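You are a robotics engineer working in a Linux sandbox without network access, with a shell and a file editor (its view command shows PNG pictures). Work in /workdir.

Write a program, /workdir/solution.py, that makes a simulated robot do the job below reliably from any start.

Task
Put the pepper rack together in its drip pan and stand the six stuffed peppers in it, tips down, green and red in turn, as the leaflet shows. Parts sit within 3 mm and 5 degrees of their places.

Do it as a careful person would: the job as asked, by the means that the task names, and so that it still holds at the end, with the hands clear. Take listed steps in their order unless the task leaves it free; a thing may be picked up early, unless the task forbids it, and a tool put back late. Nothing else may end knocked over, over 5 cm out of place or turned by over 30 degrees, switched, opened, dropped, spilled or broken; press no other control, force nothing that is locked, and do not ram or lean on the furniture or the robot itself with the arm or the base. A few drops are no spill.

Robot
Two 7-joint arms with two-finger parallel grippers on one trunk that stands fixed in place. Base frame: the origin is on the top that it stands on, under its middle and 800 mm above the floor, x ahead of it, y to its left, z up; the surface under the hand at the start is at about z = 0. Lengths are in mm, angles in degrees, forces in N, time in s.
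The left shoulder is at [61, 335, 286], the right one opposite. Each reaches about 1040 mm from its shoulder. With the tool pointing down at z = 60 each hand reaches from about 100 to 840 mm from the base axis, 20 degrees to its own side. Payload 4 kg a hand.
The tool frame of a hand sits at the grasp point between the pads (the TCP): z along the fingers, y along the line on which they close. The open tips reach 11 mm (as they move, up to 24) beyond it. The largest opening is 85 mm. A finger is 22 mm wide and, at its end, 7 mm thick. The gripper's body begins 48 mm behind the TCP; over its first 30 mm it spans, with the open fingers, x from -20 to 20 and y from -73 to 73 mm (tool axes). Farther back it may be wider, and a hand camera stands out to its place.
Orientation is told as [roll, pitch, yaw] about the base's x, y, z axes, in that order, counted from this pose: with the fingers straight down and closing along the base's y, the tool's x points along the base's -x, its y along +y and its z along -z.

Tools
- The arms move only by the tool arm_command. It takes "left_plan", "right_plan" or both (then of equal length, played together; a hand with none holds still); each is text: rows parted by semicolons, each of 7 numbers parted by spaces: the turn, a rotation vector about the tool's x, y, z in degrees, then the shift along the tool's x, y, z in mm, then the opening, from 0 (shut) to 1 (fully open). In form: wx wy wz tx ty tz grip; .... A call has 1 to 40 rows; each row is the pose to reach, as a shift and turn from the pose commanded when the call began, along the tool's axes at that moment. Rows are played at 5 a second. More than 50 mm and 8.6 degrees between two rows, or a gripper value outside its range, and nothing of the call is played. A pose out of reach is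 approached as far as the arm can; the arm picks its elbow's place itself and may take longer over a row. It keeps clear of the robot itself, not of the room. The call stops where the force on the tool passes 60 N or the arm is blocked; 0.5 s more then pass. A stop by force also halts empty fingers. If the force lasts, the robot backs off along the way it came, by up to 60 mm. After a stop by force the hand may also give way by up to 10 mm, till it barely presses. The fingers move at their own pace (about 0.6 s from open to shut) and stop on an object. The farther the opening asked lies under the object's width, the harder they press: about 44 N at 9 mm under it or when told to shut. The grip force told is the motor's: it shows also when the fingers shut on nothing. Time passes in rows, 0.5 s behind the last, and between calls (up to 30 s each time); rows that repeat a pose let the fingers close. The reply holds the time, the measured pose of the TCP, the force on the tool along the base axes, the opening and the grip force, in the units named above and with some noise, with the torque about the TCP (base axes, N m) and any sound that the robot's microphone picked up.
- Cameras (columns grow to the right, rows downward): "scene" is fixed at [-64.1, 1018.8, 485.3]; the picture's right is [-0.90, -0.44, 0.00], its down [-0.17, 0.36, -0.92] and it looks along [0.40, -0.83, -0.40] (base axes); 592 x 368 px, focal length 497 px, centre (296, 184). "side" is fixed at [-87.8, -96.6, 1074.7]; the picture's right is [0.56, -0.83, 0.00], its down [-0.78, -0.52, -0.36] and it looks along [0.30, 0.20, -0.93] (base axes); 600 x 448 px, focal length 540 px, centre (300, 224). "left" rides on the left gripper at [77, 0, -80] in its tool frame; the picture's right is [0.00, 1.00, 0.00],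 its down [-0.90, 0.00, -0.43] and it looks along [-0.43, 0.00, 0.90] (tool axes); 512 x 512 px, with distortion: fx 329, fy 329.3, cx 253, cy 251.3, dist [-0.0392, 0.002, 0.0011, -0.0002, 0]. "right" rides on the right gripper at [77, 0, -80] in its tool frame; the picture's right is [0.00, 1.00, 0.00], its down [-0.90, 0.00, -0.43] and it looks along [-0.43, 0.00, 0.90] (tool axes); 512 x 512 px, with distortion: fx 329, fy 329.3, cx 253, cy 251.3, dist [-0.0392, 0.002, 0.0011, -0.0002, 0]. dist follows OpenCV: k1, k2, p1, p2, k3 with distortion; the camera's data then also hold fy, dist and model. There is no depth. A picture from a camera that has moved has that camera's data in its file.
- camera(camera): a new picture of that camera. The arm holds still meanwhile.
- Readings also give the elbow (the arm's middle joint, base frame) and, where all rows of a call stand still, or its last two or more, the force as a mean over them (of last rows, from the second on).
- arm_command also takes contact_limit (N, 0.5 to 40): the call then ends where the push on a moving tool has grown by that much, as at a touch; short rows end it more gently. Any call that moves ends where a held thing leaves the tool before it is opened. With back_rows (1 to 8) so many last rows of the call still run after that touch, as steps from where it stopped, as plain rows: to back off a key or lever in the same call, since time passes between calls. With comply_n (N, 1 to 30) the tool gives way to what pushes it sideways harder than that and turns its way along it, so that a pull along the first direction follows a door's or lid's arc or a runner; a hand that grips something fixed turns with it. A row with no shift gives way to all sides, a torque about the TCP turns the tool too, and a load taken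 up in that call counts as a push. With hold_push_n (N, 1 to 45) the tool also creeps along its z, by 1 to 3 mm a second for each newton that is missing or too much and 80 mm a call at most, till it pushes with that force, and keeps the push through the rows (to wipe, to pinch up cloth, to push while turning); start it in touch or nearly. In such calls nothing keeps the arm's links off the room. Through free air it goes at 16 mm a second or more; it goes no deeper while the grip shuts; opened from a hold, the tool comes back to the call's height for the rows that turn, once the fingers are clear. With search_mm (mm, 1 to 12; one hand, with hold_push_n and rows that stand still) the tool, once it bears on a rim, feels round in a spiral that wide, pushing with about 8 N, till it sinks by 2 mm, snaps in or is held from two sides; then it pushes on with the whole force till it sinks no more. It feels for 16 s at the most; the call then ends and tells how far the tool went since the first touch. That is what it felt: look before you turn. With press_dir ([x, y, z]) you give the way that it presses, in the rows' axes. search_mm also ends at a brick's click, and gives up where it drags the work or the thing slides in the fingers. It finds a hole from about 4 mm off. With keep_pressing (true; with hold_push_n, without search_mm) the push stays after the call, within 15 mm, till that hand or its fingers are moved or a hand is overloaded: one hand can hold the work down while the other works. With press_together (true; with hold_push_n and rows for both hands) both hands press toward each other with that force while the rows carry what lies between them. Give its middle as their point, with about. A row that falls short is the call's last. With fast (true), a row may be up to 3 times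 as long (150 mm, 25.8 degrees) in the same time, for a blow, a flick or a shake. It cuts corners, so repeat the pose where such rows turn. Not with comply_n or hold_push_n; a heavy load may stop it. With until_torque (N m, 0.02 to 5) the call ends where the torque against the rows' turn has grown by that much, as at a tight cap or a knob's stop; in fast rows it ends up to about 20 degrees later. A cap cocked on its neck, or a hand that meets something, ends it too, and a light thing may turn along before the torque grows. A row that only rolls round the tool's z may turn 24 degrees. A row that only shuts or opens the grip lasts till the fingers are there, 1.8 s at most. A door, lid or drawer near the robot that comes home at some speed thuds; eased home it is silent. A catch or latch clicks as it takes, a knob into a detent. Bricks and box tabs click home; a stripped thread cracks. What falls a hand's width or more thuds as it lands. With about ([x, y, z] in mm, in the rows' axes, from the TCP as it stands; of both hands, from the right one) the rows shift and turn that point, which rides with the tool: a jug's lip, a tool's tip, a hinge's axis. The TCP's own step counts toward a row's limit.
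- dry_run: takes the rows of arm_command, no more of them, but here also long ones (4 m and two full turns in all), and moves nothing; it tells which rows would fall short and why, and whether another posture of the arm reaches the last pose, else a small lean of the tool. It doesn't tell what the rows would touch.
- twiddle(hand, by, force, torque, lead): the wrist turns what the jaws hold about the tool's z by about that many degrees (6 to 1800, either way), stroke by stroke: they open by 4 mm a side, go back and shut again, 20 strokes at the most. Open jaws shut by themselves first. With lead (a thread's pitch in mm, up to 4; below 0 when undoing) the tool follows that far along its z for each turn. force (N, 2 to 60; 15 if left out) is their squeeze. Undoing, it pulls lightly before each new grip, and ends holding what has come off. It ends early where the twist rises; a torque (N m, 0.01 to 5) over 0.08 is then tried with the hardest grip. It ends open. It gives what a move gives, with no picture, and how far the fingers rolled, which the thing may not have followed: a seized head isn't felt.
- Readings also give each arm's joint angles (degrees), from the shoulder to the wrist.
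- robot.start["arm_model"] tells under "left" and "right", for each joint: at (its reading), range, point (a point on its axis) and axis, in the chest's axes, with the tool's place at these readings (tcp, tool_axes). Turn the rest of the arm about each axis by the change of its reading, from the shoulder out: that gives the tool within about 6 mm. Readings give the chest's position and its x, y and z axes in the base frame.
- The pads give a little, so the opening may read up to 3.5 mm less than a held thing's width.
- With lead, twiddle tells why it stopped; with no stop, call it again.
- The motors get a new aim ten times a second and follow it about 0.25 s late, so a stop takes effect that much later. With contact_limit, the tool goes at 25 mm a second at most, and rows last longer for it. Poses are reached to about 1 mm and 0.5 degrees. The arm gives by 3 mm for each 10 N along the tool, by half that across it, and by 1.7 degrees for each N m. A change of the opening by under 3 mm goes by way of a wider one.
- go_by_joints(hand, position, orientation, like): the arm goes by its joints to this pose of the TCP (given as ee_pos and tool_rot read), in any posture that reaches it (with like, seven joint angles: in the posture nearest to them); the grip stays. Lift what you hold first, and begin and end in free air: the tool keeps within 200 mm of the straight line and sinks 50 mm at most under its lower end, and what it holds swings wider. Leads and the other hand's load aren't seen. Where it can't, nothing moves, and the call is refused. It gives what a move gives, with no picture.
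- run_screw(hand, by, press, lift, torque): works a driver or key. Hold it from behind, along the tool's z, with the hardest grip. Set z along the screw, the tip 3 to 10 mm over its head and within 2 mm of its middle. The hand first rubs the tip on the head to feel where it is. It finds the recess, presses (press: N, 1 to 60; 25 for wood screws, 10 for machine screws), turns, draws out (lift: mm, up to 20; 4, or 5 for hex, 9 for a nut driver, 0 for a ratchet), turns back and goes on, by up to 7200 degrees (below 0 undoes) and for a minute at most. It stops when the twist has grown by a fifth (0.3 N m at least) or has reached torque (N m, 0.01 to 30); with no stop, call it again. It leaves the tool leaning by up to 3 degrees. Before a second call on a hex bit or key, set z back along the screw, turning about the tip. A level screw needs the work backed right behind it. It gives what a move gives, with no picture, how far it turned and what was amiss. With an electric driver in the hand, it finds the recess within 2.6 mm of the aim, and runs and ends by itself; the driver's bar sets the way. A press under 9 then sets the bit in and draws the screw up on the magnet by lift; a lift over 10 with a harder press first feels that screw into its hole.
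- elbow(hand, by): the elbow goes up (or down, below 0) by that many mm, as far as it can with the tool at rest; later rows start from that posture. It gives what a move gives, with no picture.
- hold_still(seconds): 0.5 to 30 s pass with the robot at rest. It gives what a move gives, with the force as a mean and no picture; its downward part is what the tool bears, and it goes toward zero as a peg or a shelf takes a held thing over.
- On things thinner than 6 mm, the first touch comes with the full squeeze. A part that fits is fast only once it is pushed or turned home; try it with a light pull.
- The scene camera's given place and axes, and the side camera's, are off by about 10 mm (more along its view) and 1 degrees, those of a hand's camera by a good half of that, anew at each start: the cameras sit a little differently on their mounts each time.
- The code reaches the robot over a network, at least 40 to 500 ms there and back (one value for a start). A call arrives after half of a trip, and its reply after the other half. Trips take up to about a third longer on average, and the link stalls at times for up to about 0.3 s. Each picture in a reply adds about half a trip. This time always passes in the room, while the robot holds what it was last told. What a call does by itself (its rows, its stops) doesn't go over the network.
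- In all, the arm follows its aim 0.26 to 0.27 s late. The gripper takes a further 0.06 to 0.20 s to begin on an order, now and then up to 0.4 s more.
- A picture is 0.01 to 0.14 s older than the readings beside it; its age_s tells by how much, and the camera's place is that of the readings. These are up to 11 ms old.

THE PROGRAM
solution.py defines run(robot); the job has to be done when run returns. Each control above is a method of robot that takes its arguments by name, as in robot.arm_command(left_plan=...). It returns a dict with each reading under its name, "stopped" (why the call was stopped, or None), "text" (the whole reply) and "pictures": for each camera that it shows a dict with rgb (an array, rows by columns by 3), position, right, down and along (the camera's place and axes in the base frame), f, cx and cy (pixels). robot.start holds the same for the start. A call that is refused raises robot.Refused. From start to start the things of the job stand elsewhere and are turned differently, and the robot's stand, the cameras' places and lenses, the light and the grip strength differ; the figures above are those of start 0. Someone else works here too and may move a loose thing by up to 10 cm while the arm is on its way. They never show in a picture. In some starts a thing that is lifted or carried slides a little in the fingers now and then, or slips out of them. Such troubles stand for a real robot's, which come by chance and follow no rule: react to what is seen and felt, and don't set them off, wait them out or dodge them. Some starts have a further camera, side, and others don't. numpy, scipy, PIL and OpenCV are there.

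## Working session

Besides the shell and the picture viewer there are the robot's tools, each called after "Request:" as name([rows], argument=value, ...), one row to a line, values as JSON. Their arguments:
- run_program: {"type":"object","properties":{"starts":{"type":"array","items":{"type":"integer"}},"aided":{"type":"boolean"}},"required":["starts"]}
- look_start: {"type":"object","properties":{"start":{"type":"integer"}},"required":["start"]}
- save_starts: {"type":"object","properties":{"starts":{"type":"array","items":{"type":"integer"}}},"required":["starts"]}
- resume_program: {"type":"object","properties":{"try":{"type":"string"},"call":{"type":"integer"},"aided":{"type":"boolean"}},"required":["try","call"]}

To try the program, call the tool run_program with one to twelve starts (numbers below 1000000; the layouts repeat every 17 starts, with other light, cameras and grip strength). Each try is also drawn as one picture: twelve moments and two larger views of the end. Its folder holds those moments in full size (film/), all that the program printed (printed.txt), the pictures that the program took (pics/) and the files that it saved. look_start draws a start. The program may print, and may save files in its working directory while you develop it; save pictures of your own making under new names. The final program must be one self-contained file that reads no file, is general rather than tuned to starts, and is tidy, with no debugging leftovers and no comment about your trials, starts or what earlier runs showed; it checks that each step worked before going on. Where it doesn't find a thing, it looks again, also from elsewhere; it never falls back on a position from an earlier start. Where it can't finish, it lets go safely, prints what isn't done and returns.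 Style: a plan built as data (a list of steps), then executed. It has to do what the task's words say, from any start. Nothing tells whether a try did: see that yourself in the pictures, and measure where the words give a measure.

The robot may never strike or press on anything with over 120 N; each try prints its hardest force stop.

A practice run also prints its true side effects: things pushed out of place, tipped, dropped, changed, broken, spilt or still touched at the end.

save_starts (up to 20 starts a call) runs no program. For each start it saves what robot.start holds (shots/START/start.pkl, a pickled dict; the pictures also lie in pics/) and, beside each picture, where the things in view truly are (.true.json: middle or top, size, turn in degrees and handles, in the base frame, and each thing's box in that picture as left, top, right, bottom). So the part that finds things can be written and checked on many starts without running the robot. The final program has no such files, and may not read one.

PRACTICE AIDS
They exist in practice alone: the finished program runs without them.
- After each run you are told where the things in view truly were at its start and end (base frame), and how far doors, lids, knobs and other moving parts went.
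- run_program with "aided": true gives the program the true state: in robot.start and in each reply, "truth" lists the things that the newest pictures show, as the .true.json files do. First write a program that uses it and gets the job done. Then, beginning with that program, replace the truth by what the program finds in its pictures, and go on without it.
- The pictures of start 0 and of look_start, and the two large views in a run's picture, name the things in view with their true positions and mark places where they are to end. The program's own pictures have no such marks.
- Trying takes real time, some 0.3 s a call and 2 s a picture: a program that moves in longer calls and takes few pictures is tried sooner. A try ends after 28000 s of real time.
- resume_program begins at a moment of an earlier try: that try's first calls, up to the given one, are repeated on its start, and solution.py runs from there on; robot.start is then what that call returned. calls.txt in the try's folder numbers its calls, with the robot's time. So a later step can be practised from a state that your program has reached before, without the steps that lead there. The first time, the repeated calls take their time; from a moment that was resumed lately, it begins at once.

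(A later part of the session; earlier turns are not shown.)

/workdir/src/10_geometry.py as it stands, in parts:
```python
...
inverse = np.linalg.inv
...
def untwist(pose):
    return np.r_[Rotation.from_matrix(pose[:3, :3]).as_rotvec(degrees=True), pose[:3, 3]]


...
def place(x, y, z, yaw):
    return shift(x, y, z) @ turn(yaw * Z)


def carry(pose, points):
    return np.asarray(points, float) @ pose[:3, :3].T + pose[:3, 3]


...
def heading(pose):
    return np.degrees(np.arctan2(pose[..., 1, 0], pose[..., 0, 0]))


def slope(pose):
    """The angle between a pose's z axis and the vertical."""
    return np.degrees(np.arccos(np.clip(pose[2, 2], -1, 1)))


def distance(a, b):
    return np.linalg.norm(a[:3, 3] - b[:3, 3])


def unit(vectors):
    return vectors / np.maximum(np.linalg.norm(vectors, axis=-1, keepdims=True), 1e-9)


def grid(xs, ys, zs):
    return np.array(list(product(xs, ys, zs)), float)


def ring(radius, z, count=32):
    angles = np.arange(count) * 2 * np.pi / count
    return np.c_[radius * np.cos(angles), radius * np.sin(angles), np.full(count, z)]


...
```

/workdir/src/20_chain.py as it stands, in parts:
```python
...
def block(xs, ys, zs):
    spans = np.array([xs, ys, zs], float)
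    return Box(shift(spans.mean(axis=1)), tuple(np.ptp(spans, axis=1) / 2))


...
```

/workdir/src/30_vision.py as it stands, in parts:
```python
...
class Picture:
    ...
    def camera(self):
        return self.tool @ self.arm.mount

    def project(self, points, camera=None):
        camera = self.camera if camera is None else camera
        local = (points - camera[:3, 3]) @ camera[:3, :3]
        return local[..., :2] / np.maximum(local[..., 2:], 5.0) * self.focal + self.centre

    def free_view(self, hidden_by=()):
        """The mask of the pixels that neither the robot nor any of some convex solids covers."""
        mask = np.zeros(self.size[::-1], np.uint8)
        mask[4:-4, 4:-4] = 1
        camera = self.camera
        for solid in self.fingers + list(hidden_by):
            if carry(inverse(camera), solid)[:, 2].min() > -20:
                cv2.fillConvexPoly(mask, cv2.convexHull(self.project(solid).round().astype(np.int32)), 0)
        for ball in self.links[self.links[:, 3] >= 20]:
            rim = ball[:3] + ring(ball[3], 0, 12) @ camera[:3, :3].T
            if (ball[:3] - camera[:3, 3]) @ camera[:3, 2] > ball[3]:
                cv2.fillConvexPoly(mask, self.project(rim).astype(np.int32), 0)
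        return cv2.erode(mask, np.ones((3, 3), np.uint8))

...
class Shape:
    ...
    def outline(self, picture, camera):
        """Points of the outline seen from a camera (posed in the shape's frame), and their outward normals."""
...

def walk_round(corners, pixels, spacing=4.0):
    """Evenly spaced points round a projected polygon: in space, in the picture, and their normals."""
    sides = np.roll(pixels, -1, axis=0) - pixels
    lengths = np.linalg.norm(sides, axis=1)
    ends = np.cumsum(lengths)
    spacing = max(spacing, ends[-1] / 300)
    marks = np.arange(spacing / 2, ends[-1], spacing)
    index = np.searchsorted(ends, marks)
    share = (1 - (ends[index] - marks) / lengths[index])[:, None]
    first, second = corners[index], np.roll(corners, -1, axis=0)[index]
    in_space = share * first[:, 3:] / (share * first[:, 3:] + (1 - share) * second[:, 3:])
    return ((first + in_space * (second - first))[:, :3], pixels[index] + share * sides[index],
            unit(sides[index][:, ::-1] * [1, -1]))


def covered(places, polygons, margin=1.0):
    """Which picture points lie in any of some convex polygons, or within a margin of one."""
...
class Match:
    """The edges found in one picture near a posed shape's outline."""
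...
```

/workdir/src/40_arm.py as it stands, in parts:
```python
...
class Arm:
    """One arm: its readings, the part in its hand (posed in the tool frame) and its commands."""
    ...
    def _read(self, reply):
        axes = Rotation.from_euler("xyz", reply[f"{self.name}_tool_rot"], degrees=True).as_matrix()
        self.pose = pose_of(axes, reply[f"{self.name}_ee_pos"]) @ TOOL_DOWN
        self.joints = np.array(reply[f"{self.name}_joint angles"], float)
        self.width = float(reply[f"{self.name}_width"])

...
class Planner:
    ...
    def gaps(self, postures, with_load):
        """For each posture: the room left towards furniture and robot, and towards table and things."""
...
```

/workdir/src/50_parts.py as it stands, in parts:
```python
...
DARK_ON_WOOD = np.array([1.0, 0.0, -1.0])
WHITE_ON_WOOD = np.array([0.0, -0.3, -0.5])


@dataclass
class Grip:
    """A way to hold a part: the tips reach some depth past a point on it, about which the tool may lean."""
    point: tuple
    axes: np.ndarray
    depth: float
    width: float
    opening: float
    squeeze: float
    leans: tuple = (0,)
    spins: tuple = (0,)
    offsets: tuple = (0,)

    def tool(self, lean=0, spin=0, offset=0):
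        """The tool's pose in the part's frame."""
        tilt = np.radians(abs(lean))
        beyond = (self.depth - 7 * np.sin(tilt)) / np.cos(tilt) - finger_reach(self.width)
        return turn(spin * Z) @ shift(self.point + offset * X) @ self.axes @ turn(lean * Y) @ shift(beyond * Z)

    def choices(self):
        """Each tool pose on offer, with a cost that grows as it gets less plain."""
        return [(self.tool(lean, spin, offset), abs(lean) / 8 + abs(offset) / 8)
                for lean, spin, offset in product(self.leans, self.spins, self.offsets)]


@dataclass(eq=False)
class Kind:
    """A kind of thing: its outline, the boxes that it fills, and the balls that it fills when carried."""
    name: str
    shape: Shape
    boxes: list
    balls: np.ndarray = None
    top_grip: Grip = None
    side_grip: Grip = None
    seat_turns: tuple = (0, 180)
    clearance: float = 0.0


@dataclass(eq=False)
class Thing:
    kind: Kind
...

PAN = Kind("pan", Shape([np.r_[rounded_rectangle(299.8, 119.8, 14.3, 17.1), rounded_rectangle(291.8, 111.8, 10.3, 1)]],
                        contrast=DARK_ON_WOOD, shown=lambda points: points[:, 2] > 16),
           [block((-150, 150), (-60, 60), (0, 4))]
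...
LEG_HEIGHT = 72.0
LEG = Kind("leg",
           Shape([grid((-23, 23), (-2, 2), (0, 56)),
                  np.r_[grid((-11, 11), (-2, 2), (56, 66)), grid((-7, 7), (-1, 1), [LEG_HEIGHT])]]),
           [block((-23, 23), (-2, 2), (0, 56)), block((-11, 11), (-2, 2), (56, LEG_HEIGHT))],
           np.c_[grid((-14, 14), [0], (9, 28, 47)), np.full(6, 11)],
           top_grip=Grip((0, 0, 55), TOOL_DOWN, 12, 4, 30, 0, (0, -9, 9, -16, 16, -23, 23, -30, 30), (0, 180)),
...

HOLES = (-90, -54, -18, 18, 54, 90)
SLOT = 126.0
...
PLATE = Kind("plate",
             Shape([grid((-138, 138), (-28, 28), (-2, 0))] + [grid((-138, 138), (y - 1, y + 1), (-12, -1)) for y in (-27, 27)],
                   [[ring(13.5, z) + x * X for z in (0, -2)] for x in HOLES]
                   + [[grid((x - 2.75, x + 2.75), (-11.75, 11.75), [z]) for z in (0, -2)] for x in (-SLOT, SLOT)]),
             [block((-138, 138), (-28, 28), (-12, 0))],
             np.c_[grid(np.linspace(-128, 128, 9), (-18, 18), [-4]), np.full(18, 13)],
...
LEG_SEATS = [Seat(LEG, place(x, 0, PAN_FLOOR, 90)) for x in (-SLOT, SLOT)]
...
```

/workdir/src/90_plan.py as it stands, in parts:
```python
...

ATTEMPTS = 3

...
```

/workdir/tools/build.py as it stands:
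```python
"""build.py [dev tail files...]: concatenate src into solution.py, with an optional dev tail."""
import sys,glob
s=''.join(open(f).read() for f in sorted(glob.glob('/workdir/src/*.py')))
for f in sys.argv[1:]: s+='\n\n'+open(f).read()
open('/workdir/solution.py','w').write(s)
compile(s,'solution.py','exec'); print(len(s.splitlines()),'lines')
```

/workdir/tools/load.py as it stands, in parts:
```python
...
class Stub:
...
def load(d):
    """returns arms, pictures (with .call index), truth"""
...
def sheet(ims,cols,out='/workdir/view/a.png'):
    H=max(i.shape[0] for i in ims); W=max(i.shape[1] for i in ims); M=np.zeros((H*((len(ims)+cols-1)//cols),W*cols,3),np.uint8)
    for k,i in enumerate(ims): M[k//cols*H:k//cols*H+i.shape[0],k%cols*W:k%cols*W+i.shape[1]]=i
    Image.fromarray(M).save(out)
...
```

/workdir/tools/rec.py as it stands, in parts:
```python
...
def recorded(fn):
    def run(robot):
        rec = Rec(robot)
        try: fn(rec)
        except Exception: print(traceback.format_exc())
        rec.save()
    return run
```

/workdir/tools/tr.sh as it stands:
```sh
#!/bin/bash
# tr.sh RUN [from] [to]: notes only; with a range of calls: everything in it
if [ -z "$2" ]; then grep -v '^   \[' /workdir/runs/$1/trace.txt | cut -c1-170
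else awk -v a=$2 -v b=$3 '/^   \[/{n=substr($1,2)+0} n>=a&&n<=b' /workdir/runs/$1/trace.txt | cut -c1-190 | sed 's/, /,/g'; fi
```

```bash
cd /workdir && cat > tools/dev.py <<'E'
def fmt(T): return '(%.1f,%.1f,%.1f|%.1f s%.1f)'%(*T[:3,3],heading(T),slope(T))
FITS = []
_fit_shape, _look = fit_shape, Arm.look
def _dev_look(self):
    p = _look(self); p.call = len(self.robot.log); return p
Arm.look = _dev_look
def fit_shape(shape, guess, pictures, play, reaches=(8, 5, 3, 2), hidden_by=(), axes=np.eye(4)):
    f = _fit_shape(shape, guess, pictures, play, reaches, hidden_by, axes)
    name = next((k for k, v in globals().items() if v is shape or getattr(v, 'shape', None) is shape), '?')
    FITS.append(dict(shape=name, guess=guess, calls=[p.call for p in pictures], mounts=[p.arm.mount for p in pictures], play=play, reaches=reaches, hidden_by=list(hidden_by), axes=axes, pose=f.pose, agreement=f.agreement, count=f.count))
    return f
_note = note
def note(*a): _note(*[round(x, 2) if isinstance(x, float) else x for x in a], *(['#%d' % (len(FITS) - 1)] if a[0].split()[0] in ('load', 'confirm', 'measure') else []))
_run = recorded(run)
def run(robot):
    _run(robot); pickle.dump(FITS, open('fits.pkl', 'wb'))
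E
cat >> tools/load.py <<'E'
class Run:
    def __init__(s,d):
        s.A,P,s.T=load(d); s.P={p.call:p for p in P}; s.F=pickle.load(open(f'/workdir/runs/{d}/fits.pkl','rb'))
    def args(s,i):
        f=s.F[i]; sh=globals()[f['shape']]; sh=getattr(sh,'shape',sh); pics=[s.P[c] for c in f['calls']]
        for p,m in zip(pics,f['mounts']): p.arm.mount=m
        return dict(shape=sh,guess=f['guess'],pictures=pics,play=f['play'],reaches=f['reaches'],hidden_by=f['hidden_by'],axes=f['axes'])
    def refit(s,i,**k): return fit_shape(**{**s.args(i),**k})
    def crops(s,i,pose=None,size=380,full=False,**k):
        a={**s.args(i),**k}; pose=s.F[i]['pose'] if pose is None else pose; out=[]
        for p in a['pictures']:
            m=Match(p,a['shape'],pose,2,p.free_view(a['hidden_by'])); cam=inverse(pose)@p.camera
            px=p.project(a['shape'].outline(p,cam)[0],cam); good=p.project(carry(pose,m.points))[abs(m.gaps(pose))<1]
            q=np.clip(px,0,511); c=(q.min(0)+q.max(0))/2; h=max(np.ptp(q,axis=0).max()/2+18,40)
            if full: c,h=np.array([255.5,255.5]),256
            k_=size/(2*h); M=np.array([[k_,0,size/2-k_*c[0]],[0,k_,size/2-k_*c[1]]])
            im=cv2.warpAffine(np.clip(p.rgb,0,255).astype(np.uint8),M,(size,size),flags=cv2.INTER_CUBIC)
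            mask=p.free_view(a['hidden_by']); vis=mask[q[:,1].astype(int),q[:,0].astype(int)]>0
            for pts,col in((px[~vis],(90,90,255)),(px[vis],(255,0,255)),(good,(0,255,0))):
                for u,v in pts@M[:,:2].T+M[:,2]: cv2.circle(im,(int(round(u)),int(round(v))),1,col,-1)
            cv2.putText(im,'#%d c%d %s'%(i,p.call,p.arm.name[0]),(4,14),0,.5,(255,255,0)); out.append(im)
        return out
E
cat > tools/fits.py <<'E'
"""fits.py RUN [full] i j k ...: overlays of recorded fits"""
exec(open('/workdir/tools/load.py').read())
r=Run(sys.argv[1]); full='full' in sys.argv
ims=[im for i in sys.argv[2:] if i!='full' for im in r.crops(int(i),full=full,size=500 if full else 380)]
sheet(ims,min(len(ims),3 if full else 4))
E
sed -i 's/^ATTEMPTS = 3/ATTEMPTS = 2/' src/90_plan.py; python3 tools/build.py tools/rec.py tools/dev.py
```

```text
1561 lines
```

Request:
run_program(starts=[0,3], aided=true)

```text
start 0: the program ran to its end; ended at 176 s after 74 calls; force stops 0; side effects: none; picture: runs/010_start0/film.png
truly, at the start (base frame, mm): drip pan middle [294.0, 104.0, 10.0], turned -157.0 degrees; rack leg middle [193.0, 507.0, 44.0], turned -78.0 degrees; rack leg middle [213.0, 409.0, 44.0], turned -78.0 degrees; holed rack plate middle [311.0, 481.0, 22.0], turned -78.0 degrees; green stuffed pepper middle [270.0, -148.0, 24.0], turned -101.0 degrees; red stuffed pepper middle [256.0, -222.0, 24.0], turned -101.0 degrees; green stuffed pepper middle [369.0, -244.0, 24.0], turned -101.0 degrees; red stuffed pepper middle [242.0, -296.0, 24.0], turned -101.0 degrees; green stuffed pepper middle [355.0, -317.0, 24.0], turned -101.0 degrees; red stuffed pepper middle [383.0, -170.0, 24.0], turned -101.0 degrees; pepper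 board middle [316.0, -237.0, 6.0], turned -101.0 degrees; leaflet middle [519.0, 463.0, 133.0], turned -90.0 degrees
truly, at the end (base frame, mm): drip pan middle [294.0, 104.0, 10.0], turned -157.0 degrees; rack leg middle [410.0, 153.0, 40.0], turned -157.0 degrees; rack leg middle [178.0, 56.0, 40.0], turned -157.0 degrees; holed rack plate middle [311.0, 481.0, 22.0], turned -78.0 degrees; green stuffed pepper middle [270.0, -148.0, 24.0], turned -101.0 degrees; red stuffed pepper middle [256.0, -222.0, 24.0], turned -101.0 degrees; green stuffed pepper middle [369.0, -244.0, 24.0], turned -101.0 degrees; red stuffed pepper middle [242.0, -296.0, 24.0], turned -101.0 degrees; green stuffed pepper middle [355.0, -317.0, 24.0], turned -101.0 degrees; red stuffed pepper middle [383.0, -170.0, 24.0], turned -101.0 degrees; pepper board middle [316.0, -237.0, 6.0], turned -101.0 degrees; rack board middle [262.0, 471.0, 13.0], turned -78.0 degrees
stand leg 1 in its socket: the leg is no longer where it was
stand leg 2 in its socket: the right arm has no clear way to its goal
stand leg 1 in its socket: the leg does not sit as it should
not done: stand leg 1 in its socket
not done: lay the plate over the tabs
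not done: stand a green pepper in hole 1
not done: stand a green pepper in hole 3
not done: stand a green pepper in hole 5
not done: stand a red pepper in hole 2
not done: stand a red pepper in hole 4
not done: stand a red pepper in hole 6
not done: take the hands clear

start 3: the program ran to its end; ended at 179 s after 74 calls; force stops 0; side effects: popper plate is still touched; picture: runs/010_start3/film.png
truly, at the start (base frame, mm): drip pan middle [289.0, 66.0, 10.0], turned -10.0 degrees; rack leg middle [236.0, 396.0, 44.0], turned -84.0 degrees; rack leg middle [247.0, 296.0, 44.0], turned -84.0 degrees; holed rack plate middle [350.0, 358.0, 22.0], turned -84.0 degrees; green stuffed pepper middle [259.0, -188.0, 24.0], turned -103.0 degrees; red stuffed pepper middle [242.0, -262.0, 24.0], turned -103.0 degrees; green stuffed pepper middle [355.0, -287.0, 24.0], turned -103.0 degrees; red stuffed pepper middle [226.0, -335.0, 24.0], turned -103.0 degrees; green stuffed pepper middle [338.0, -360.0, 24.0], turned -103.0 degrees; red stuffed pepper middle [371.0, -213.0, 24.0], turned -103.0 degrees; pepper board middle [302.0, -278.0, 6.0], turned -103.0 degrees; leaflet middle [551.0, 406.0, 133.0], turned -88.0 degrees
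truly, at the end (base frame, mm): drip pan middle [289.0, 66.0, 10.0], turned -10.0 degrees; rack leg middle [165.0, 88.0, 40.0], turned 170.0 degrees; rack leg middle [413.0, 46.0, 40.0], turned 170.0 degrees; holed rack plate middle [289.0, 65.0, 109.0], turned -10.0 degrees; green stuffed pepper middle [259.0, -188.0, 24.0], turned -103.0 degrees; red stuffed pepper middle [242.0, -262.0, 24.0], turned -103.0 degrees; green stuffed pepper middle [355.0, -287.0, 24.0], turned -103.0 degrees; red stuffed pepper middle [226.0, -335.0, 24.0], turned -103.0 degrees; green stuffed pepper middle [338.0, -360.0, 24.0], turned -103.0 degrees; red stuffed pepper middle [371.0, -213.0, 24.0], turned -103.0 degrees; rack board middle [301.0, 352.0, 13.0], turned -84.0 degrees; pepper board middle [302.0, -278.0, 6.0], turned -103.0 degrees; leaflet middle [551.0, 406.0, 133.0], turned -88.0 degrees
lay the plate over the tabs: the plate did not go down over both tabs
lay the plate over the tabs: the right arm has no clear way to its goal
not done: lay the plate over the tabs
not done: stand a green pepper in hole 1
not done: stand a green pepper in hole 3
not done: stand a green pepper in hole 5
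not done: stand a red pepper in hole 2
not done: stand a red pepper in hole 4
not done: stand a red pepper in hole 6
not done: take the hands clear
```

```bash
cd /workdir && tools/tr.sh 010_start0; echo; tools/tr.sh 010_start3;  tools/tr.sh 010_start3 58 80
```

```text
== find the pan and the parts
== set the cameras true
mounts [array([ 0. ,  0.8, -0. , -0.9,  0.5,  5.9]), array([ 0.8,  0.3, -0.5, -1.3,  5. , -0.7])] (293.9,104.5,0.0|22.5 s0.0)
== stand leg 1 in its socket
confirm leg (331.2,433.8,8.0|-168.0 s0.0) -> (331.4,433.8,8.0|-168.0 s0.6) 0.16 31 #33
!! the leg is no longer where it was
confirm pan (294.7,104.6,-0.0|22.6 s0.0) -> (294.5,103.3,-0.0|22.6 s0.0) 0.64 230 #48
measure plate (-2.3,-1.9,-1.3|-0.4 s0.4) 0.12 315 #49
measure leg (0.4,-0.1,0.3|-0.0 s0.4) 0.54 50 #50
measure leg (0.0,-0.6,1.3|0.1 s0.5) 0.27 49 #51
== stand leg 2 in its socket
confirm leg (192.4,506.9,8.0|12.1 s0.0) -> (192.4,506.7,8.0|12.1 s0.2) 0.96 49 #52
load leg [-0.1  0.2  0.2 -0.7  0.1 -2.2] 0.99 96 #53
confirm pan (294.5,103.3,-0.0|22.6 s0.0) -> (293.9,104.5,-0.0|22.6 s0.0) 1.0 138 #54
leg ends (-0.0,-0.2,2.2|-179.8 s0.3)
!! the right arm has no clear way to its goal
confirm pan (294.5,105.4,0.0|22.6 s0.0) -> (294.2,102.9,0.0|22.6 s0.0) 0.62 206 #65
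measure plate (0.5,-1.0,-3.5|0.0 s0.8) 0.11 309 #66
measure leg (0.1,0.6,1.5|-0.0 s0.7) 0.14 49 #67
measure leg (0.7,-0.2,0.8|-0.0 s0.3) 0.72 50 #68
== stand leg 1 in its socket
confirm leg (213.4,408.8,8.0|12.0 s0.0) -> (213.4,408.7,8.0|12.3 s0.2) 0.83 53 #69
load leg [ 0.1 -0.9  0.   4.8  0.2  9.5] 0.85 104 #70
confirm pan (294.2,102.9,0.0|22.6 s0.0) -> (293.7,104.1,0.0|22.7 s0.0) 0.68 194 #71
leg ends (0.7,0.1,-1.3|179.9 s0.1)
confirm pan (293.7,104.1,0.0|22.7 s0.0) -> (294.6,102.9,0.0|22.7 s0.0) 0.61 208 #72
measure plate (-0.5,-0.5,-0.8|-0.6 s1.4) 0.09 315 #73
measure leg (-0.0,0.2,0.6|-0.1 s2.0) 0.44 48 #74
measure leg (0.9,-0.4,1.3|0.2 s0.6) 0.61 49 #75
!! the leg does not sit as it should

== find the pan and the parts
== set the cameras true
mounts [array([ 0.6, -0.5, -0.2, -0.2, -2. , 14.5]), array([ 0. ,  0.3, -0.2, -1.9, -0.5, 17.6])] (288.7,66.5,0.0|170.3 s0.0)
== stand leg 1 in its socket
confirm leg (246.7,295.9,8.0|6.2 s0.0) -> (246.5,296.4,8.0|6.4 s0.0) 0.9 51 #33
load leg [-0.  -0.5 -0.2 -0.9 -0.2 -2.6] 0.99 87 #34
confirm pan (288.7,66.5,0.0|170.3 s0.0) -> (289.2,67.5,0.0|170.4 s0.0) 0.82 102 #35
leg ends (0.7,0.3,2.9|0.1 s0.2)
confirm pan (289.2,67.5,0.0|170.4 s0.0) -> (288.6,65.2,0.0|170.4 s0.0) 0.62 227 #36
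measure plate (0.2,-0.1,-2.3|0.6 s1.6) 0.19 319 #37
measure leg (-1.1,-0.0,0.9|-0.2 s0.5) 0.86 51 #38
measure leg (0.3,-0.6,1.0|-0.0 s1.2) 0.24 50 #39
== stand leg 2 in its socket
confirm leg (235.9,395.3,8.0|6.2 s0.0) -> (236.0,395.7,8.0|6.4 s0.0) 0.96 51 #40
load leg [-0.3  0.4 -0.2  2.7 -0.2  8. ] 0.87 113 #41
confirm pan (288.6,65.2,0.0|170.4 s0.0) -> (288.9,66.8,0.0|170.3 s0.0) 0.97 118 #42
leg ends (-0.4,0.3,-1.7|0.2 s0.1)
confirm pan (288.9,66.8,0.0|170.3 s0.0) -> (288.4,65.2,0.0|170.4 s0.0) 0.59 210 #43
measure plate (1.8,1.0,0.1|0.3 s1.9) 0.18 322 #44
measure leg (-1.3,0.0,1.1|-0.4 s0.5) 0.79 52 #45
measure leg (-0.2,0.1,-0.2|0.2 s3.4) 0.5 50 #46
== lay the plate over the tabs
confirm plate (350.5,357.7,28.7|96.2 s0.2) -> (350.8,357.9,29.3|96.2 s0.3) 0.84 249 #47
load plate [ 1.3 -0.1 -0.4 -0.2  0.5 -0.8] 0.55 594 #48
confirm pan (288.4,65.2,0.0|170.4 s0.0) -> (289.0,66.8,0.0|170.3 s0.0) 0.99 112 #49
measure leg (-0.9,0.4,0.4|-0.0 s0.3) 0.73 56 #50
measure leg (0.1,0.2,-1.3|0.3 s0.5) 0.52 48 #51
tips [array([-126.4,   -1.4,   76.4]), array([125.3,   0.1,  74.7])]
load plate [ 0.7 -2.7 -0.6  0.3  0.1 -0. ] 0.52 604 #52
plate ends (-1.8,-0.4,11.3|0.3 s3.2)
!! the plate did not go down over both tabs
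!! the right arm has no clear way to its goal
   [58] pic left
confirm plate (350.5,357.7,28.7|96.2 s0.2) -> (350.8,357.9,29.3|96.2 s0.3) 0.84 249 #47
   [59] t148 left rows3 [351.3,351.0,84.0] [0.2,-21.9,95.9] w 85.2 0.0 F [0.2,0.4,-0.4]  
   [60] t150 left rows2 [351.4,351.0,84.1] [0.1,-21.9,95.9] w 72.3 0.0 F [-0.4,-0.5,0.5]  
   [61] t153 left rows12 feel [351.8,353.6,39.4] [-0.3,-22.0,96.6] w 72.3 0.1 F [0.2,1.4,0.2]  
   [62] t155 left rows2 [351.8,353.6,39.5] [-0.2,-22.0,96.6] w 55.7 30.6 F [-1.4,0.5,-0.2]  
   [63] t157 left rows7 [351.8,352.4,98.5] [-0.3,-21.9,96.6] w 55.7 31.0 F [0.4,-0.3,-1.9]  
   [64] t161 left rows12 [292.6,65.1,127.0] [0.3,-22.1,170.3] w 55.7 30.9 F [-0.2,-0.3,-2.6]  
   [65] t164 right rows12 [322.5,-58.6,206.3] [0.0,-34.4,105.6] w 85.1 0.0 F [0.0,-0.4,0.2]  
   [66] pic right
   [67] pic left
load plate [ 1.3 -0.1 -0.4 -0.2  0.5 -0.8] 0.55 594 #48
confirm pan (288.4,65.2,0.0|170.4 s0.0) -> (289.0,66.8,0.0|170.3 s0.0) 0.99 112 #49
measure leg (-0.9,0.4,0.4|-0.0 s0.3) 0.73 56 #50
measure leg (0.1,0.2,-1.3|0.3 s0.5) 0.52 48 #51
tips [array([-126.4,  -1.4,  76.4]),array([125.3,  0.1, 74.7])]
   [68] t168 left rows3 [294.7,67.3,98.0] [1.4,-24.6,170.2] w 55.7 30.7 F [-0.4,-0.2,-2.9]  
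   [69] t171 left rows15 feel [296.0,66.9,82.5] [1.5,-22.2,169.9] w 55.7 30.4 F [1.1,0.1,0.4] stopped in row 11 (left hand): the force on the tool changed by as much as was asked; the 
   [70] pic left
   [71] pic right
load plate [ 0.7 -2.7 -0.6  0.3  0.1 -0. ] 0.52 604 #52
plate ends (-1.8,-0.4,11.3|0.3 s3.2)
!! the plate did not go down over both tabs
   [72] t174 left rows5 [293.2,64.4,127.0] [0.2,-21.6,170.5] w 55.7 30.4 F [0.2,-0.6,-1.7]  
   [73] t178 right rows11 [297.6,-232.2,343.4] [-0.1,15.6,149.8] w 85.1 0.0 F [0.3,-1.2,0.5]  
   [74] pic right
!! the right arm has no clear way to its goal
```

```bash
cd /workdir && python3 tools/fits.py 010_start3 34 41 38 39 45 46 50 51 43 49; cp view/a.png view/b.png; python3 tools/fits.py 010_start3 full 47 48 52 43
```

```text
(no output)
```

View /workdir/view/b.png

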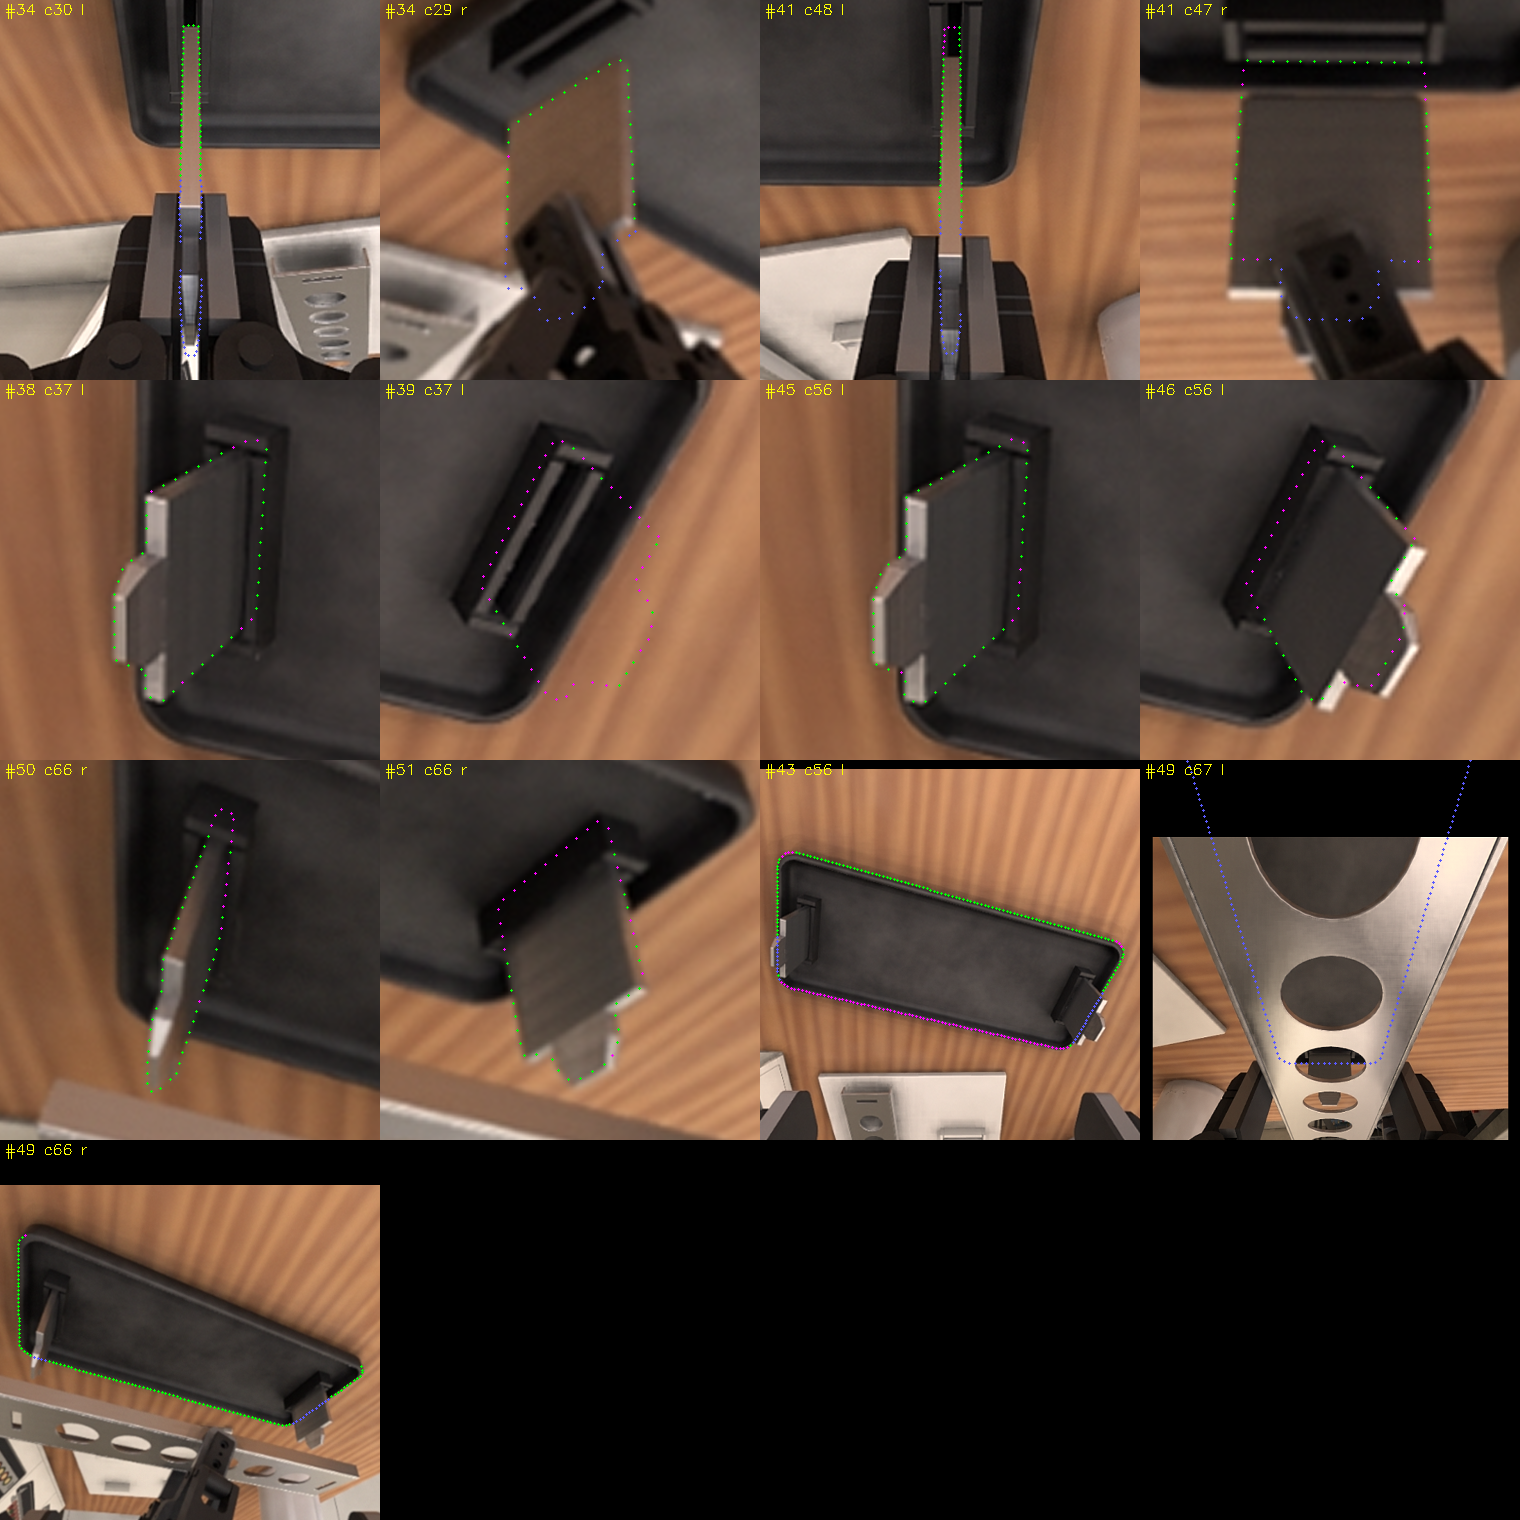

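View /workdir/view/a.png

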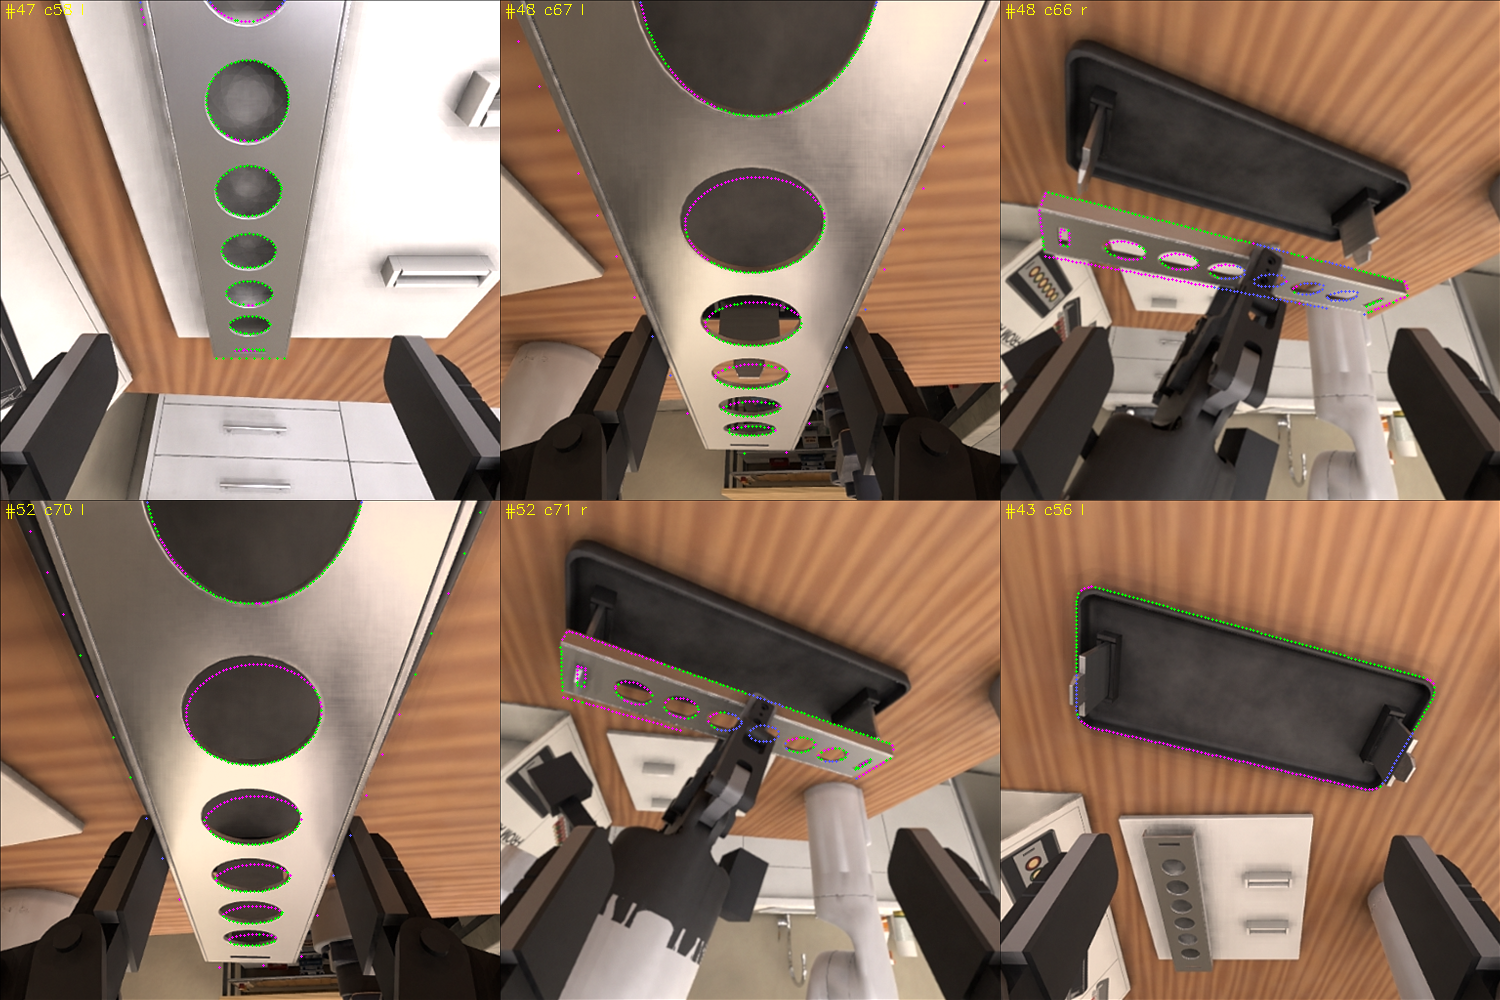

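```bash
cd /workdir && cat > tools/held.py <<'E'
"""held.py RUN name: true centre of the named thing nearest to a hand, in the tool frame, at each picture"""
exec(open('/workdir/tools/load.py').read())
st,log=pickle.load(open(f'/workdir/runs/{sys.argv[1]}/log.pkl','rb')); rb=Stub(st); L,R=Arm(rb,'left'),Arm(rb,'right')
for i,(n,k,r) in enumerate(log):
    if isinstance(r,str): continue
    if n!='camera': L._read(r); R._read(r); continue
    for t in r.get('truth',[]):
        for a in (L,R):
            if sys.argv[2] in t['name'] and np.linalg.norm(a.pose[:3,3]-t['centre'])<70 and a.width<60: print(i+1,a.name,t['name'],t['centre'],t['yaw'],t['tilt'],t['foot_top_z'],'tcp',a.pose[:3,3],'in tool',carry(inverse(a.pose),t['centre']))
E
python3 tools/held.py 010_start3 leg;python3 tools/held.py 010_start0 leg; python3 tools/held.py 010_start3 plate; cat > tools/t.py <<'E'
exec(open('tools/load.py').read())
for l in (0,23,-23,30): print(l,carry(inverse(LEG.top_grip.tool(l)),36*Z))
print(carry(inverse(PLATE.top_grip.tool(-22)),-6*Z),carry(inverse(PLATE.top_grip.tool(22)),-6*Z))
r=Run('010_start3'); r0=Run('010_start0')
ims=[]
for rr,i in ((r,34),(r,41),(r0,53),(r0,70)): ims+=rr.crops(i,pose=rr.F[i]['guess'],size=380)[1:]
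sheet(ims,4)
E
python3 tools/t.py
```

```text
29 left rack leg [413.0, 47.0, 72.0] 170.0 0 [36.0, 108.0] tcp [411.4  41.2 103.1] in tool [ 6.75 -0.56 30.94]
30 left rack leg [413.0, 47.0, 72.0] 170.0 0 [36.0, 108.0] tcp [411.4  41.2 103.1] in tool [ 6.75 -0.56 30.94]
47 left rack leg [166.0, 88.0, 74.0] 171.0 0 [38.0, 110.0] tcp [164.7  82.5 104.4] in tool [ 6.58 -0.38 30.21]
48 left rack leg [166.0, 88.0, 74.0] 171.0 0 [38.0, 110.0] tcp [164.7  82.5 104.4] in tool [ 6.58 -0.38 30.21]
39 left rack leg [411.0, 152.0, 72.0] -157.0 0 [35.0, 108.0] tcp [413.  147.5 103. ] in tool [ 7.58  0.05 30.46]
40 left rack leg [411.0, 152.0, 72.0] -157.0 0 [35.0, 108.0] tcp [413.  147.5 103. ] in tool [ 7.58  0.05 30.46]
65 left rack leg [176.0, 55.0, 73.0] -158.0 0 [37.0, 109.0] tcp [178.6  48.8 103.5] in tool [ 9.43  0.08 29.78]
66 left rack leg [176.0, 55.0, 73.0] -158.0 0 [37.0, 109.0] tcp [178.6  48.8 103.5] in tool [ 9.43  0.08 29.78]
66 left holed rack plate [288.0, 66.0, 110.0] -10.0 0 [103.0, 116.0] tcp [292.8  65.3 126.9] in tool [ 1.87  0.04 17.48]
67 left holed rack plate [288.0, 66.0, 110.0] -10.0 0 [103.0, 116.0] tcp [292.8  65.3 126.9] in tool [ 1.87  0.04 17.48]
70 left holed rack plate [291.0, 67.0, 65.0] -10.0 4 [50.0, 80.0] tcp [296.   66.9  82.5] in tool [ 2.04  0.31 18.08]
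71 left holed rack plate [291.0, 67.0, 65.0] -10.0 4 [50.0, 80.0] tcp [296.   66.9  82.5] in tool [ 2.04  0.31 18.08]
74 left holed rack plate [289.0, 65.0, 109.0] -10.0 3 [97.0, 122.0] tcp [293.2  64.5 126.9] in tool [ 2.66  0.14 18.2 ]
0 [ 0.    0.   30.55]
23 [-7.42  0.   30.97]
-23 [ 7.42  0.   30.97]
30 [-9.5   0.   30.19]
[ 0.75  0.   16.91] [-0.75  0.   16.91]
```

View /workdir/view/a.png

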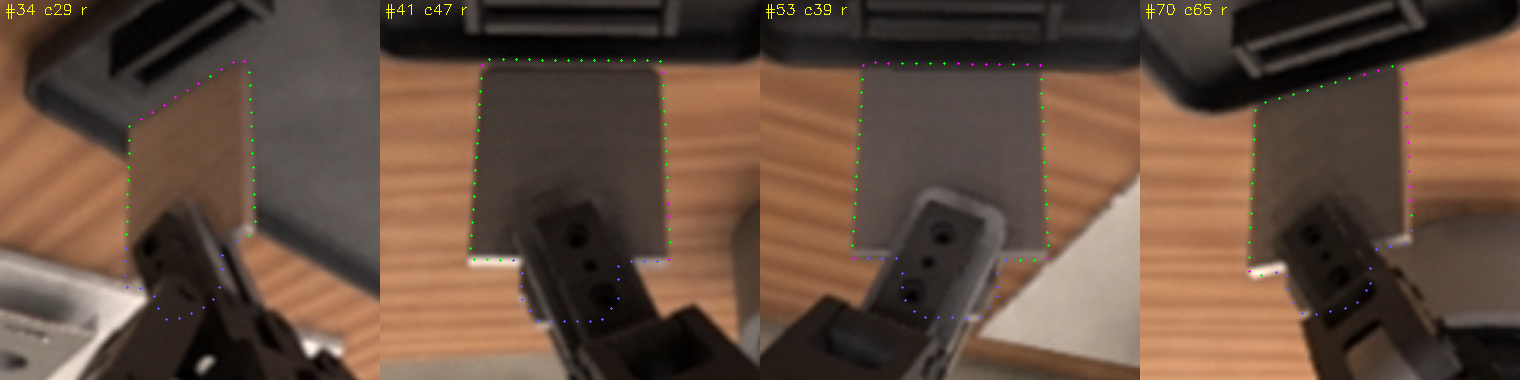

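```bash
cd /workdir && python3 - <<'E'
s=open('src/30_vision.py').read()
i=s.index('@dataclass\nclass Shape'); j=s.index('def walk_round')
s=s[:i]+'''@dataclass
class Shape:
    """What shows of a thing: convex solids and flat faces (each a cloud of corners), and holes (two mouths each).

    The contrast tells how the colour changes outwards across an edge, if that is known. Shown picks
    the trustworthy points of the outline for an eye at some place.
    """
    solids: list
    faces: list = field(default_factory=list)
    holes: list = field(default_factory=list)
    contrast: object = None
    shown: object = None

    def outline(self, picture, camera):
        """Points of the outline seen from a camera (posed in the shape's frame), and their outward normals."""
        def hulls_of(clouds):
            return [hull for cloud in clouds if (hull := hull_of(picture, camera, cloud))]

        points, normals = [np.zeros((0, 3))], [np.zeros((0, 2))]
        solids = hulls_of(self.solids)
        for corners, pixels in solids + hulls_of(self.faces):
            spots, places, outward = walk_round(corners, pixels)
            keep = ~covered(places, [other for _, other in solids if other is not pixels])
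            points.append(spots[keep])
            normals.append(outward[keep])
        for mouths in map(hulls_of, self.holes):
            if len(mouths) == 2:
                spots, places, outward = walk_round(*mouths[0])
                keep = covered(places, [mouths[1][1]], 0.6)
                points.append(spots[keep])
                normals.append(-outward[keep])
        points, normals = np.concatenate(points), np.concatenate(normals)
        keep = slice(None) if self.shown is None else self.shown(points, camera[:3, 3])
        return points[keep], normals[keep]


def hull_of(picture, camera, corners):
    """The corners (with their depths) round the part of a cloud that is near the picture, and their pixels."""
    pixels, depths = picture.project(corners, camera), (corners - camera[:3, 3]) @ camera[:3, 2]
    near = np.flatnonzero((depths > 15) & (np.abs(pixels - picture.centre).max(axis=1) < 2 * max(picture.size)))
    if len(near) < 3:
        return None
    order = near[cv2.convexHull(pixels[near].astype(np.float32), returnPoints=False).ravel()]
    return (np.c_[corners[order], depths[order]], pixels[order]) if len(order) > 2 else None


'''+s[j:]
s=s.replace("    spacing = max(spacing, ends[-1] / 300)\n","")
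s=s.replace('''            if carry(inverse(camera), solid)[:, 2].min() > -20:
                cv2.fillConvexPoly(mask, cv2.convexHull(self.project(solid).round().astype(np.int32)), 0)
''','''            if hull := hull_of(self, camera, solid):
                cv2.fillConvexPoly(mask, hull[1].round().astype(np.int32), 0)
''')
open('src/30_vision.py','w').write(s)
s=open('src/50_parts.py').read()
s=s.replace('''PAN = Kind(''','''def clear_rim(points, eye):
    """The pan's rim where it is not seen against the shadow at its foot."""
    outward = unit(points[:, :2] - np.clip(points[:, :2], (-135, -45), (135, 45)))
    return (points[:, 2] > 16) & (((eye - points)[:, :2] * outward).sum(axis=1) < 0.03 * eye[2])


PAN = Kind(''',1)
s=s.replace("shown=lambda points: points[:, 2] > 16","shown=clear_rim")
s=s.replace("Shape([grid((-23, 23), (-2, 2), (0, 56)),","Shape([grid((-23, 23), (-2, 2), (2, 56.5)),")
s=s.replace('''HOLES = (-90''','''LEG_TOP = Shape([], [grid((side * 11, side * 23), (-2, 2), [56]) for side in (-1, 1)] + [grid((-7, 7), (-1.1, 1.1), [LEG_HEIGHT])],
                contrast=SHINY)

HOLES = (-90''')
s=s.replace("WHITE_ON_WOOD = np.array([0.0, -0.3, -0.5])\n","WHITE_ON_WOOD = np.array([0.0, -0.3, -0.5])\nSHINY = np.array([0.0, 0.0, -0.5])\n")
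i=s.index('             Shape([grid((-138, 138)'); j=s.index('             [block((-138, 138)')
s=s[:i]+'''             Shape([along_plate((-26.5, 0), (26.5, 0), (-28, -1.5), (28, -1.5))]
                   + [along_plate(*product((y - 1, y + 1), (-12, -1.5))) for y in (-27, 27)],
                   holes=[[ring(13.5, z) + x * X for z in (0, -2)] for x in HOLES]
                   + [[grid((x - 2.75, x + 2.75), (-11.75, 11.75), [z]) for z in (0, -2)] for x in (-SLOT, SLOT)]),
'''+s[j:]
s=s.replace('''def clear_rim''','''def along_plate(*section):
    return np.array([(x, y, z) for x in np.linspace(-138, 138, 15) for y, z in section])


def clear_rim''')
open('src/50_parts.py','w').write(s)
E
cat > tools/t.py <<'E'
exec(open('tools/load.py').read())
r=Run('010_start3'); r0=Run('010_start0')
def rel(a,b): return untwist(inverse(a)@b)
for rr,i in ((r,34),(r,41),(r0,53),(r0,70),(r,47),(r,48),(r,52)):
    for reaches in ((4,3,2),(8,5,3,2)):
        f=rr.refit(i,reaches=reaches); print(i,rel(rr.F[i]['guess'],f.pose),fmt(f.pose),'%.2f/%d'%(f.agreement,f.count))
for rr,I in ((r,(35,36,42,43,49)),(r0,(48,54,65,71,72))):
    for i in I: f=rr.refit(i); print('pan',i,fmt(f.pose),'%.2f/%d'%(f.agreement,f.count))
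ims=[]
for rr,I in ((r,(38,39,45,46,50,51)),(r0,(50,51,67,68,74,75))):
    pan=place(288.8,66.6,0,170.3) if rr is r else place(293.9,104.4,0,22.6)
    for i in I:
        g=min((pan@s.pose for s in LEG_SEATS),key=lambda q:distance(q,rr.F[i]['guess']))
        f=rr.refit(i,shape=LEG_TOP,guess=g,play=(2,0.3,0.3,0.7,0.5,.5),reaches=(5,3,2)); print('leg',i,carry(inverse(pan)@f.pose,72*Z),'%.2f/%d'%(f.agreement,f.count))
        ims+=rr.crops(i,pose=f.pose,shape=LEG_TOP,size=250)
sheet(ims,6,'view/b.png')
sheet([im for i in (47,48,52) for im in r.crops(i,pose=r.refit(i).pose,full=True,size=500)],3)
E
python3 tools/t.py
```

```text
34 [ 0.03 -0.09  0.15  0.16  0.23  0.61] (412.6,46.4,36.3|-99.5 s0.2) 0.95/88
34 [ 0.03 -0.12  0.14  0.18  0.24  0.54] (412.6,46.4,36.2|-99.5 s0.1) 0.95/88
41 [-0.12 -0.04  0.44 -0.5  -0.01 -2.16] (165.6,88.0,34.8|-99.0 s0.3) 0.95/106
41 [-0.12 -0.04  0.44 -0.5  -0.01 -2.16] (165.6,88.0,34.8|-99.0 s0.3) 0.95/106
53 [-0.13 -0.19 -0.08  0.39 -0.21  0.27] (410.8,151.9,35.9|-67.2 s0.3) 0.98/97
53 [-0.12 -0.2  -0.12  0.41 -0.19  0.23] (410.8,151.9,35.8|-67.3 s0.3) 0.98/97
70 [-0.07  0.27  0.22 -1.06 -0.31 -3.5 ] (175.4,56.0,33.1|-67.3 s0.3) 0.90/94
70 [-0.08  0.22  0.22 -1.   -0.31 -3.51] (175.4,56.0,33.1|-67.3 s0.2) 0.89/94
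47 [ 0.13  0.16 -0.02  0.39 -0.24 -0.32] (350.7,358.1,28.4|96.2 s0.3) 0.99/131
47 [ 0.13  0.16 -0.02  0.38 -0.24 -0.32] (350.7,358.1,28.4|96.2 s0.3) 0.99/131
48 [ 0.2   0.05 -0.31 -1.11 -0.39 -0.7 ] (288.4,66.4,116.2|170.0 s0.5) 0.94/340
48 [ 0.2   0.05 -0.32 -1.12 -0.39 -0.7 ] (288.4,66.4,116.2|170.0 s0.5) 0.94/339
52 [ 1.46 -2.85 -0.04 -0.84 -0.8  -2.  ] (291.4,67.8,71.4|170.3 s3.5) 0.95/319
52 [ 1.42 -2.86 -0.04 -0.84 -0.82 -2.  ] (291.4,67.8,71.4|170.3 s3.5) 0.96/317
pan 35 (289.2,67.6,0.0|170.4 s0.0) 0.86/148
pan 36 (288.9,66.8,-0.0|170.4 s0.0) 1.00/137
pan 42 (288.9,66.7,0.0|170.3 s0.0) 1.00/236
pan 43 (288.7,66.9,0.0|170.3 s0.0) 0.99/121
pan 49 (288.9,66.8,0.0|170.3 s0.0) 0.40/293
pan 48 (294.0,104.6,-0.0|22.6 s0.0) 1.00/143
pan 54 (293.9,104.5,-0.0|22.6 s0.0) 1.00/232
pan 65 (293.7,104.1,0.0|22.6 s0.0) 1.00/119
pan 71 (293.6,104.6,0.0|22.4 s0.0) 0.94/199
pan 72 (294.0,104.2,0.0|22.6 s0.0) 1.00/119
leg 38 [-126.12   -0.79   76.18] 0.94/33
leg 39 [121.97   0.01  75.77] 0.10/29
leg 45 [-126.1    -0.78   76.16] 0.91/33
leg 46 [126.61  -0.33  76.08] 0.93/29
leg 50 [-126.38   -0.09   76.08] 0.62/26
leg 51 [126.37  -0.22  76.16] 0.70/20
leg 50 [-131.     -0.02   75.95] 0.25/32
leg 51 [120.7   -0.01  75.67] 0.21/29
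leg 67 [-121.47    0.08   75.74] 0.28/29
leg 68 [125.77  -0.05  76.01] 0.84/32
leg 74 [-126.4    -0.21   76.  ] 0.97/29
leg 75 [126.1    0.04  76.03] 0.88/32
```

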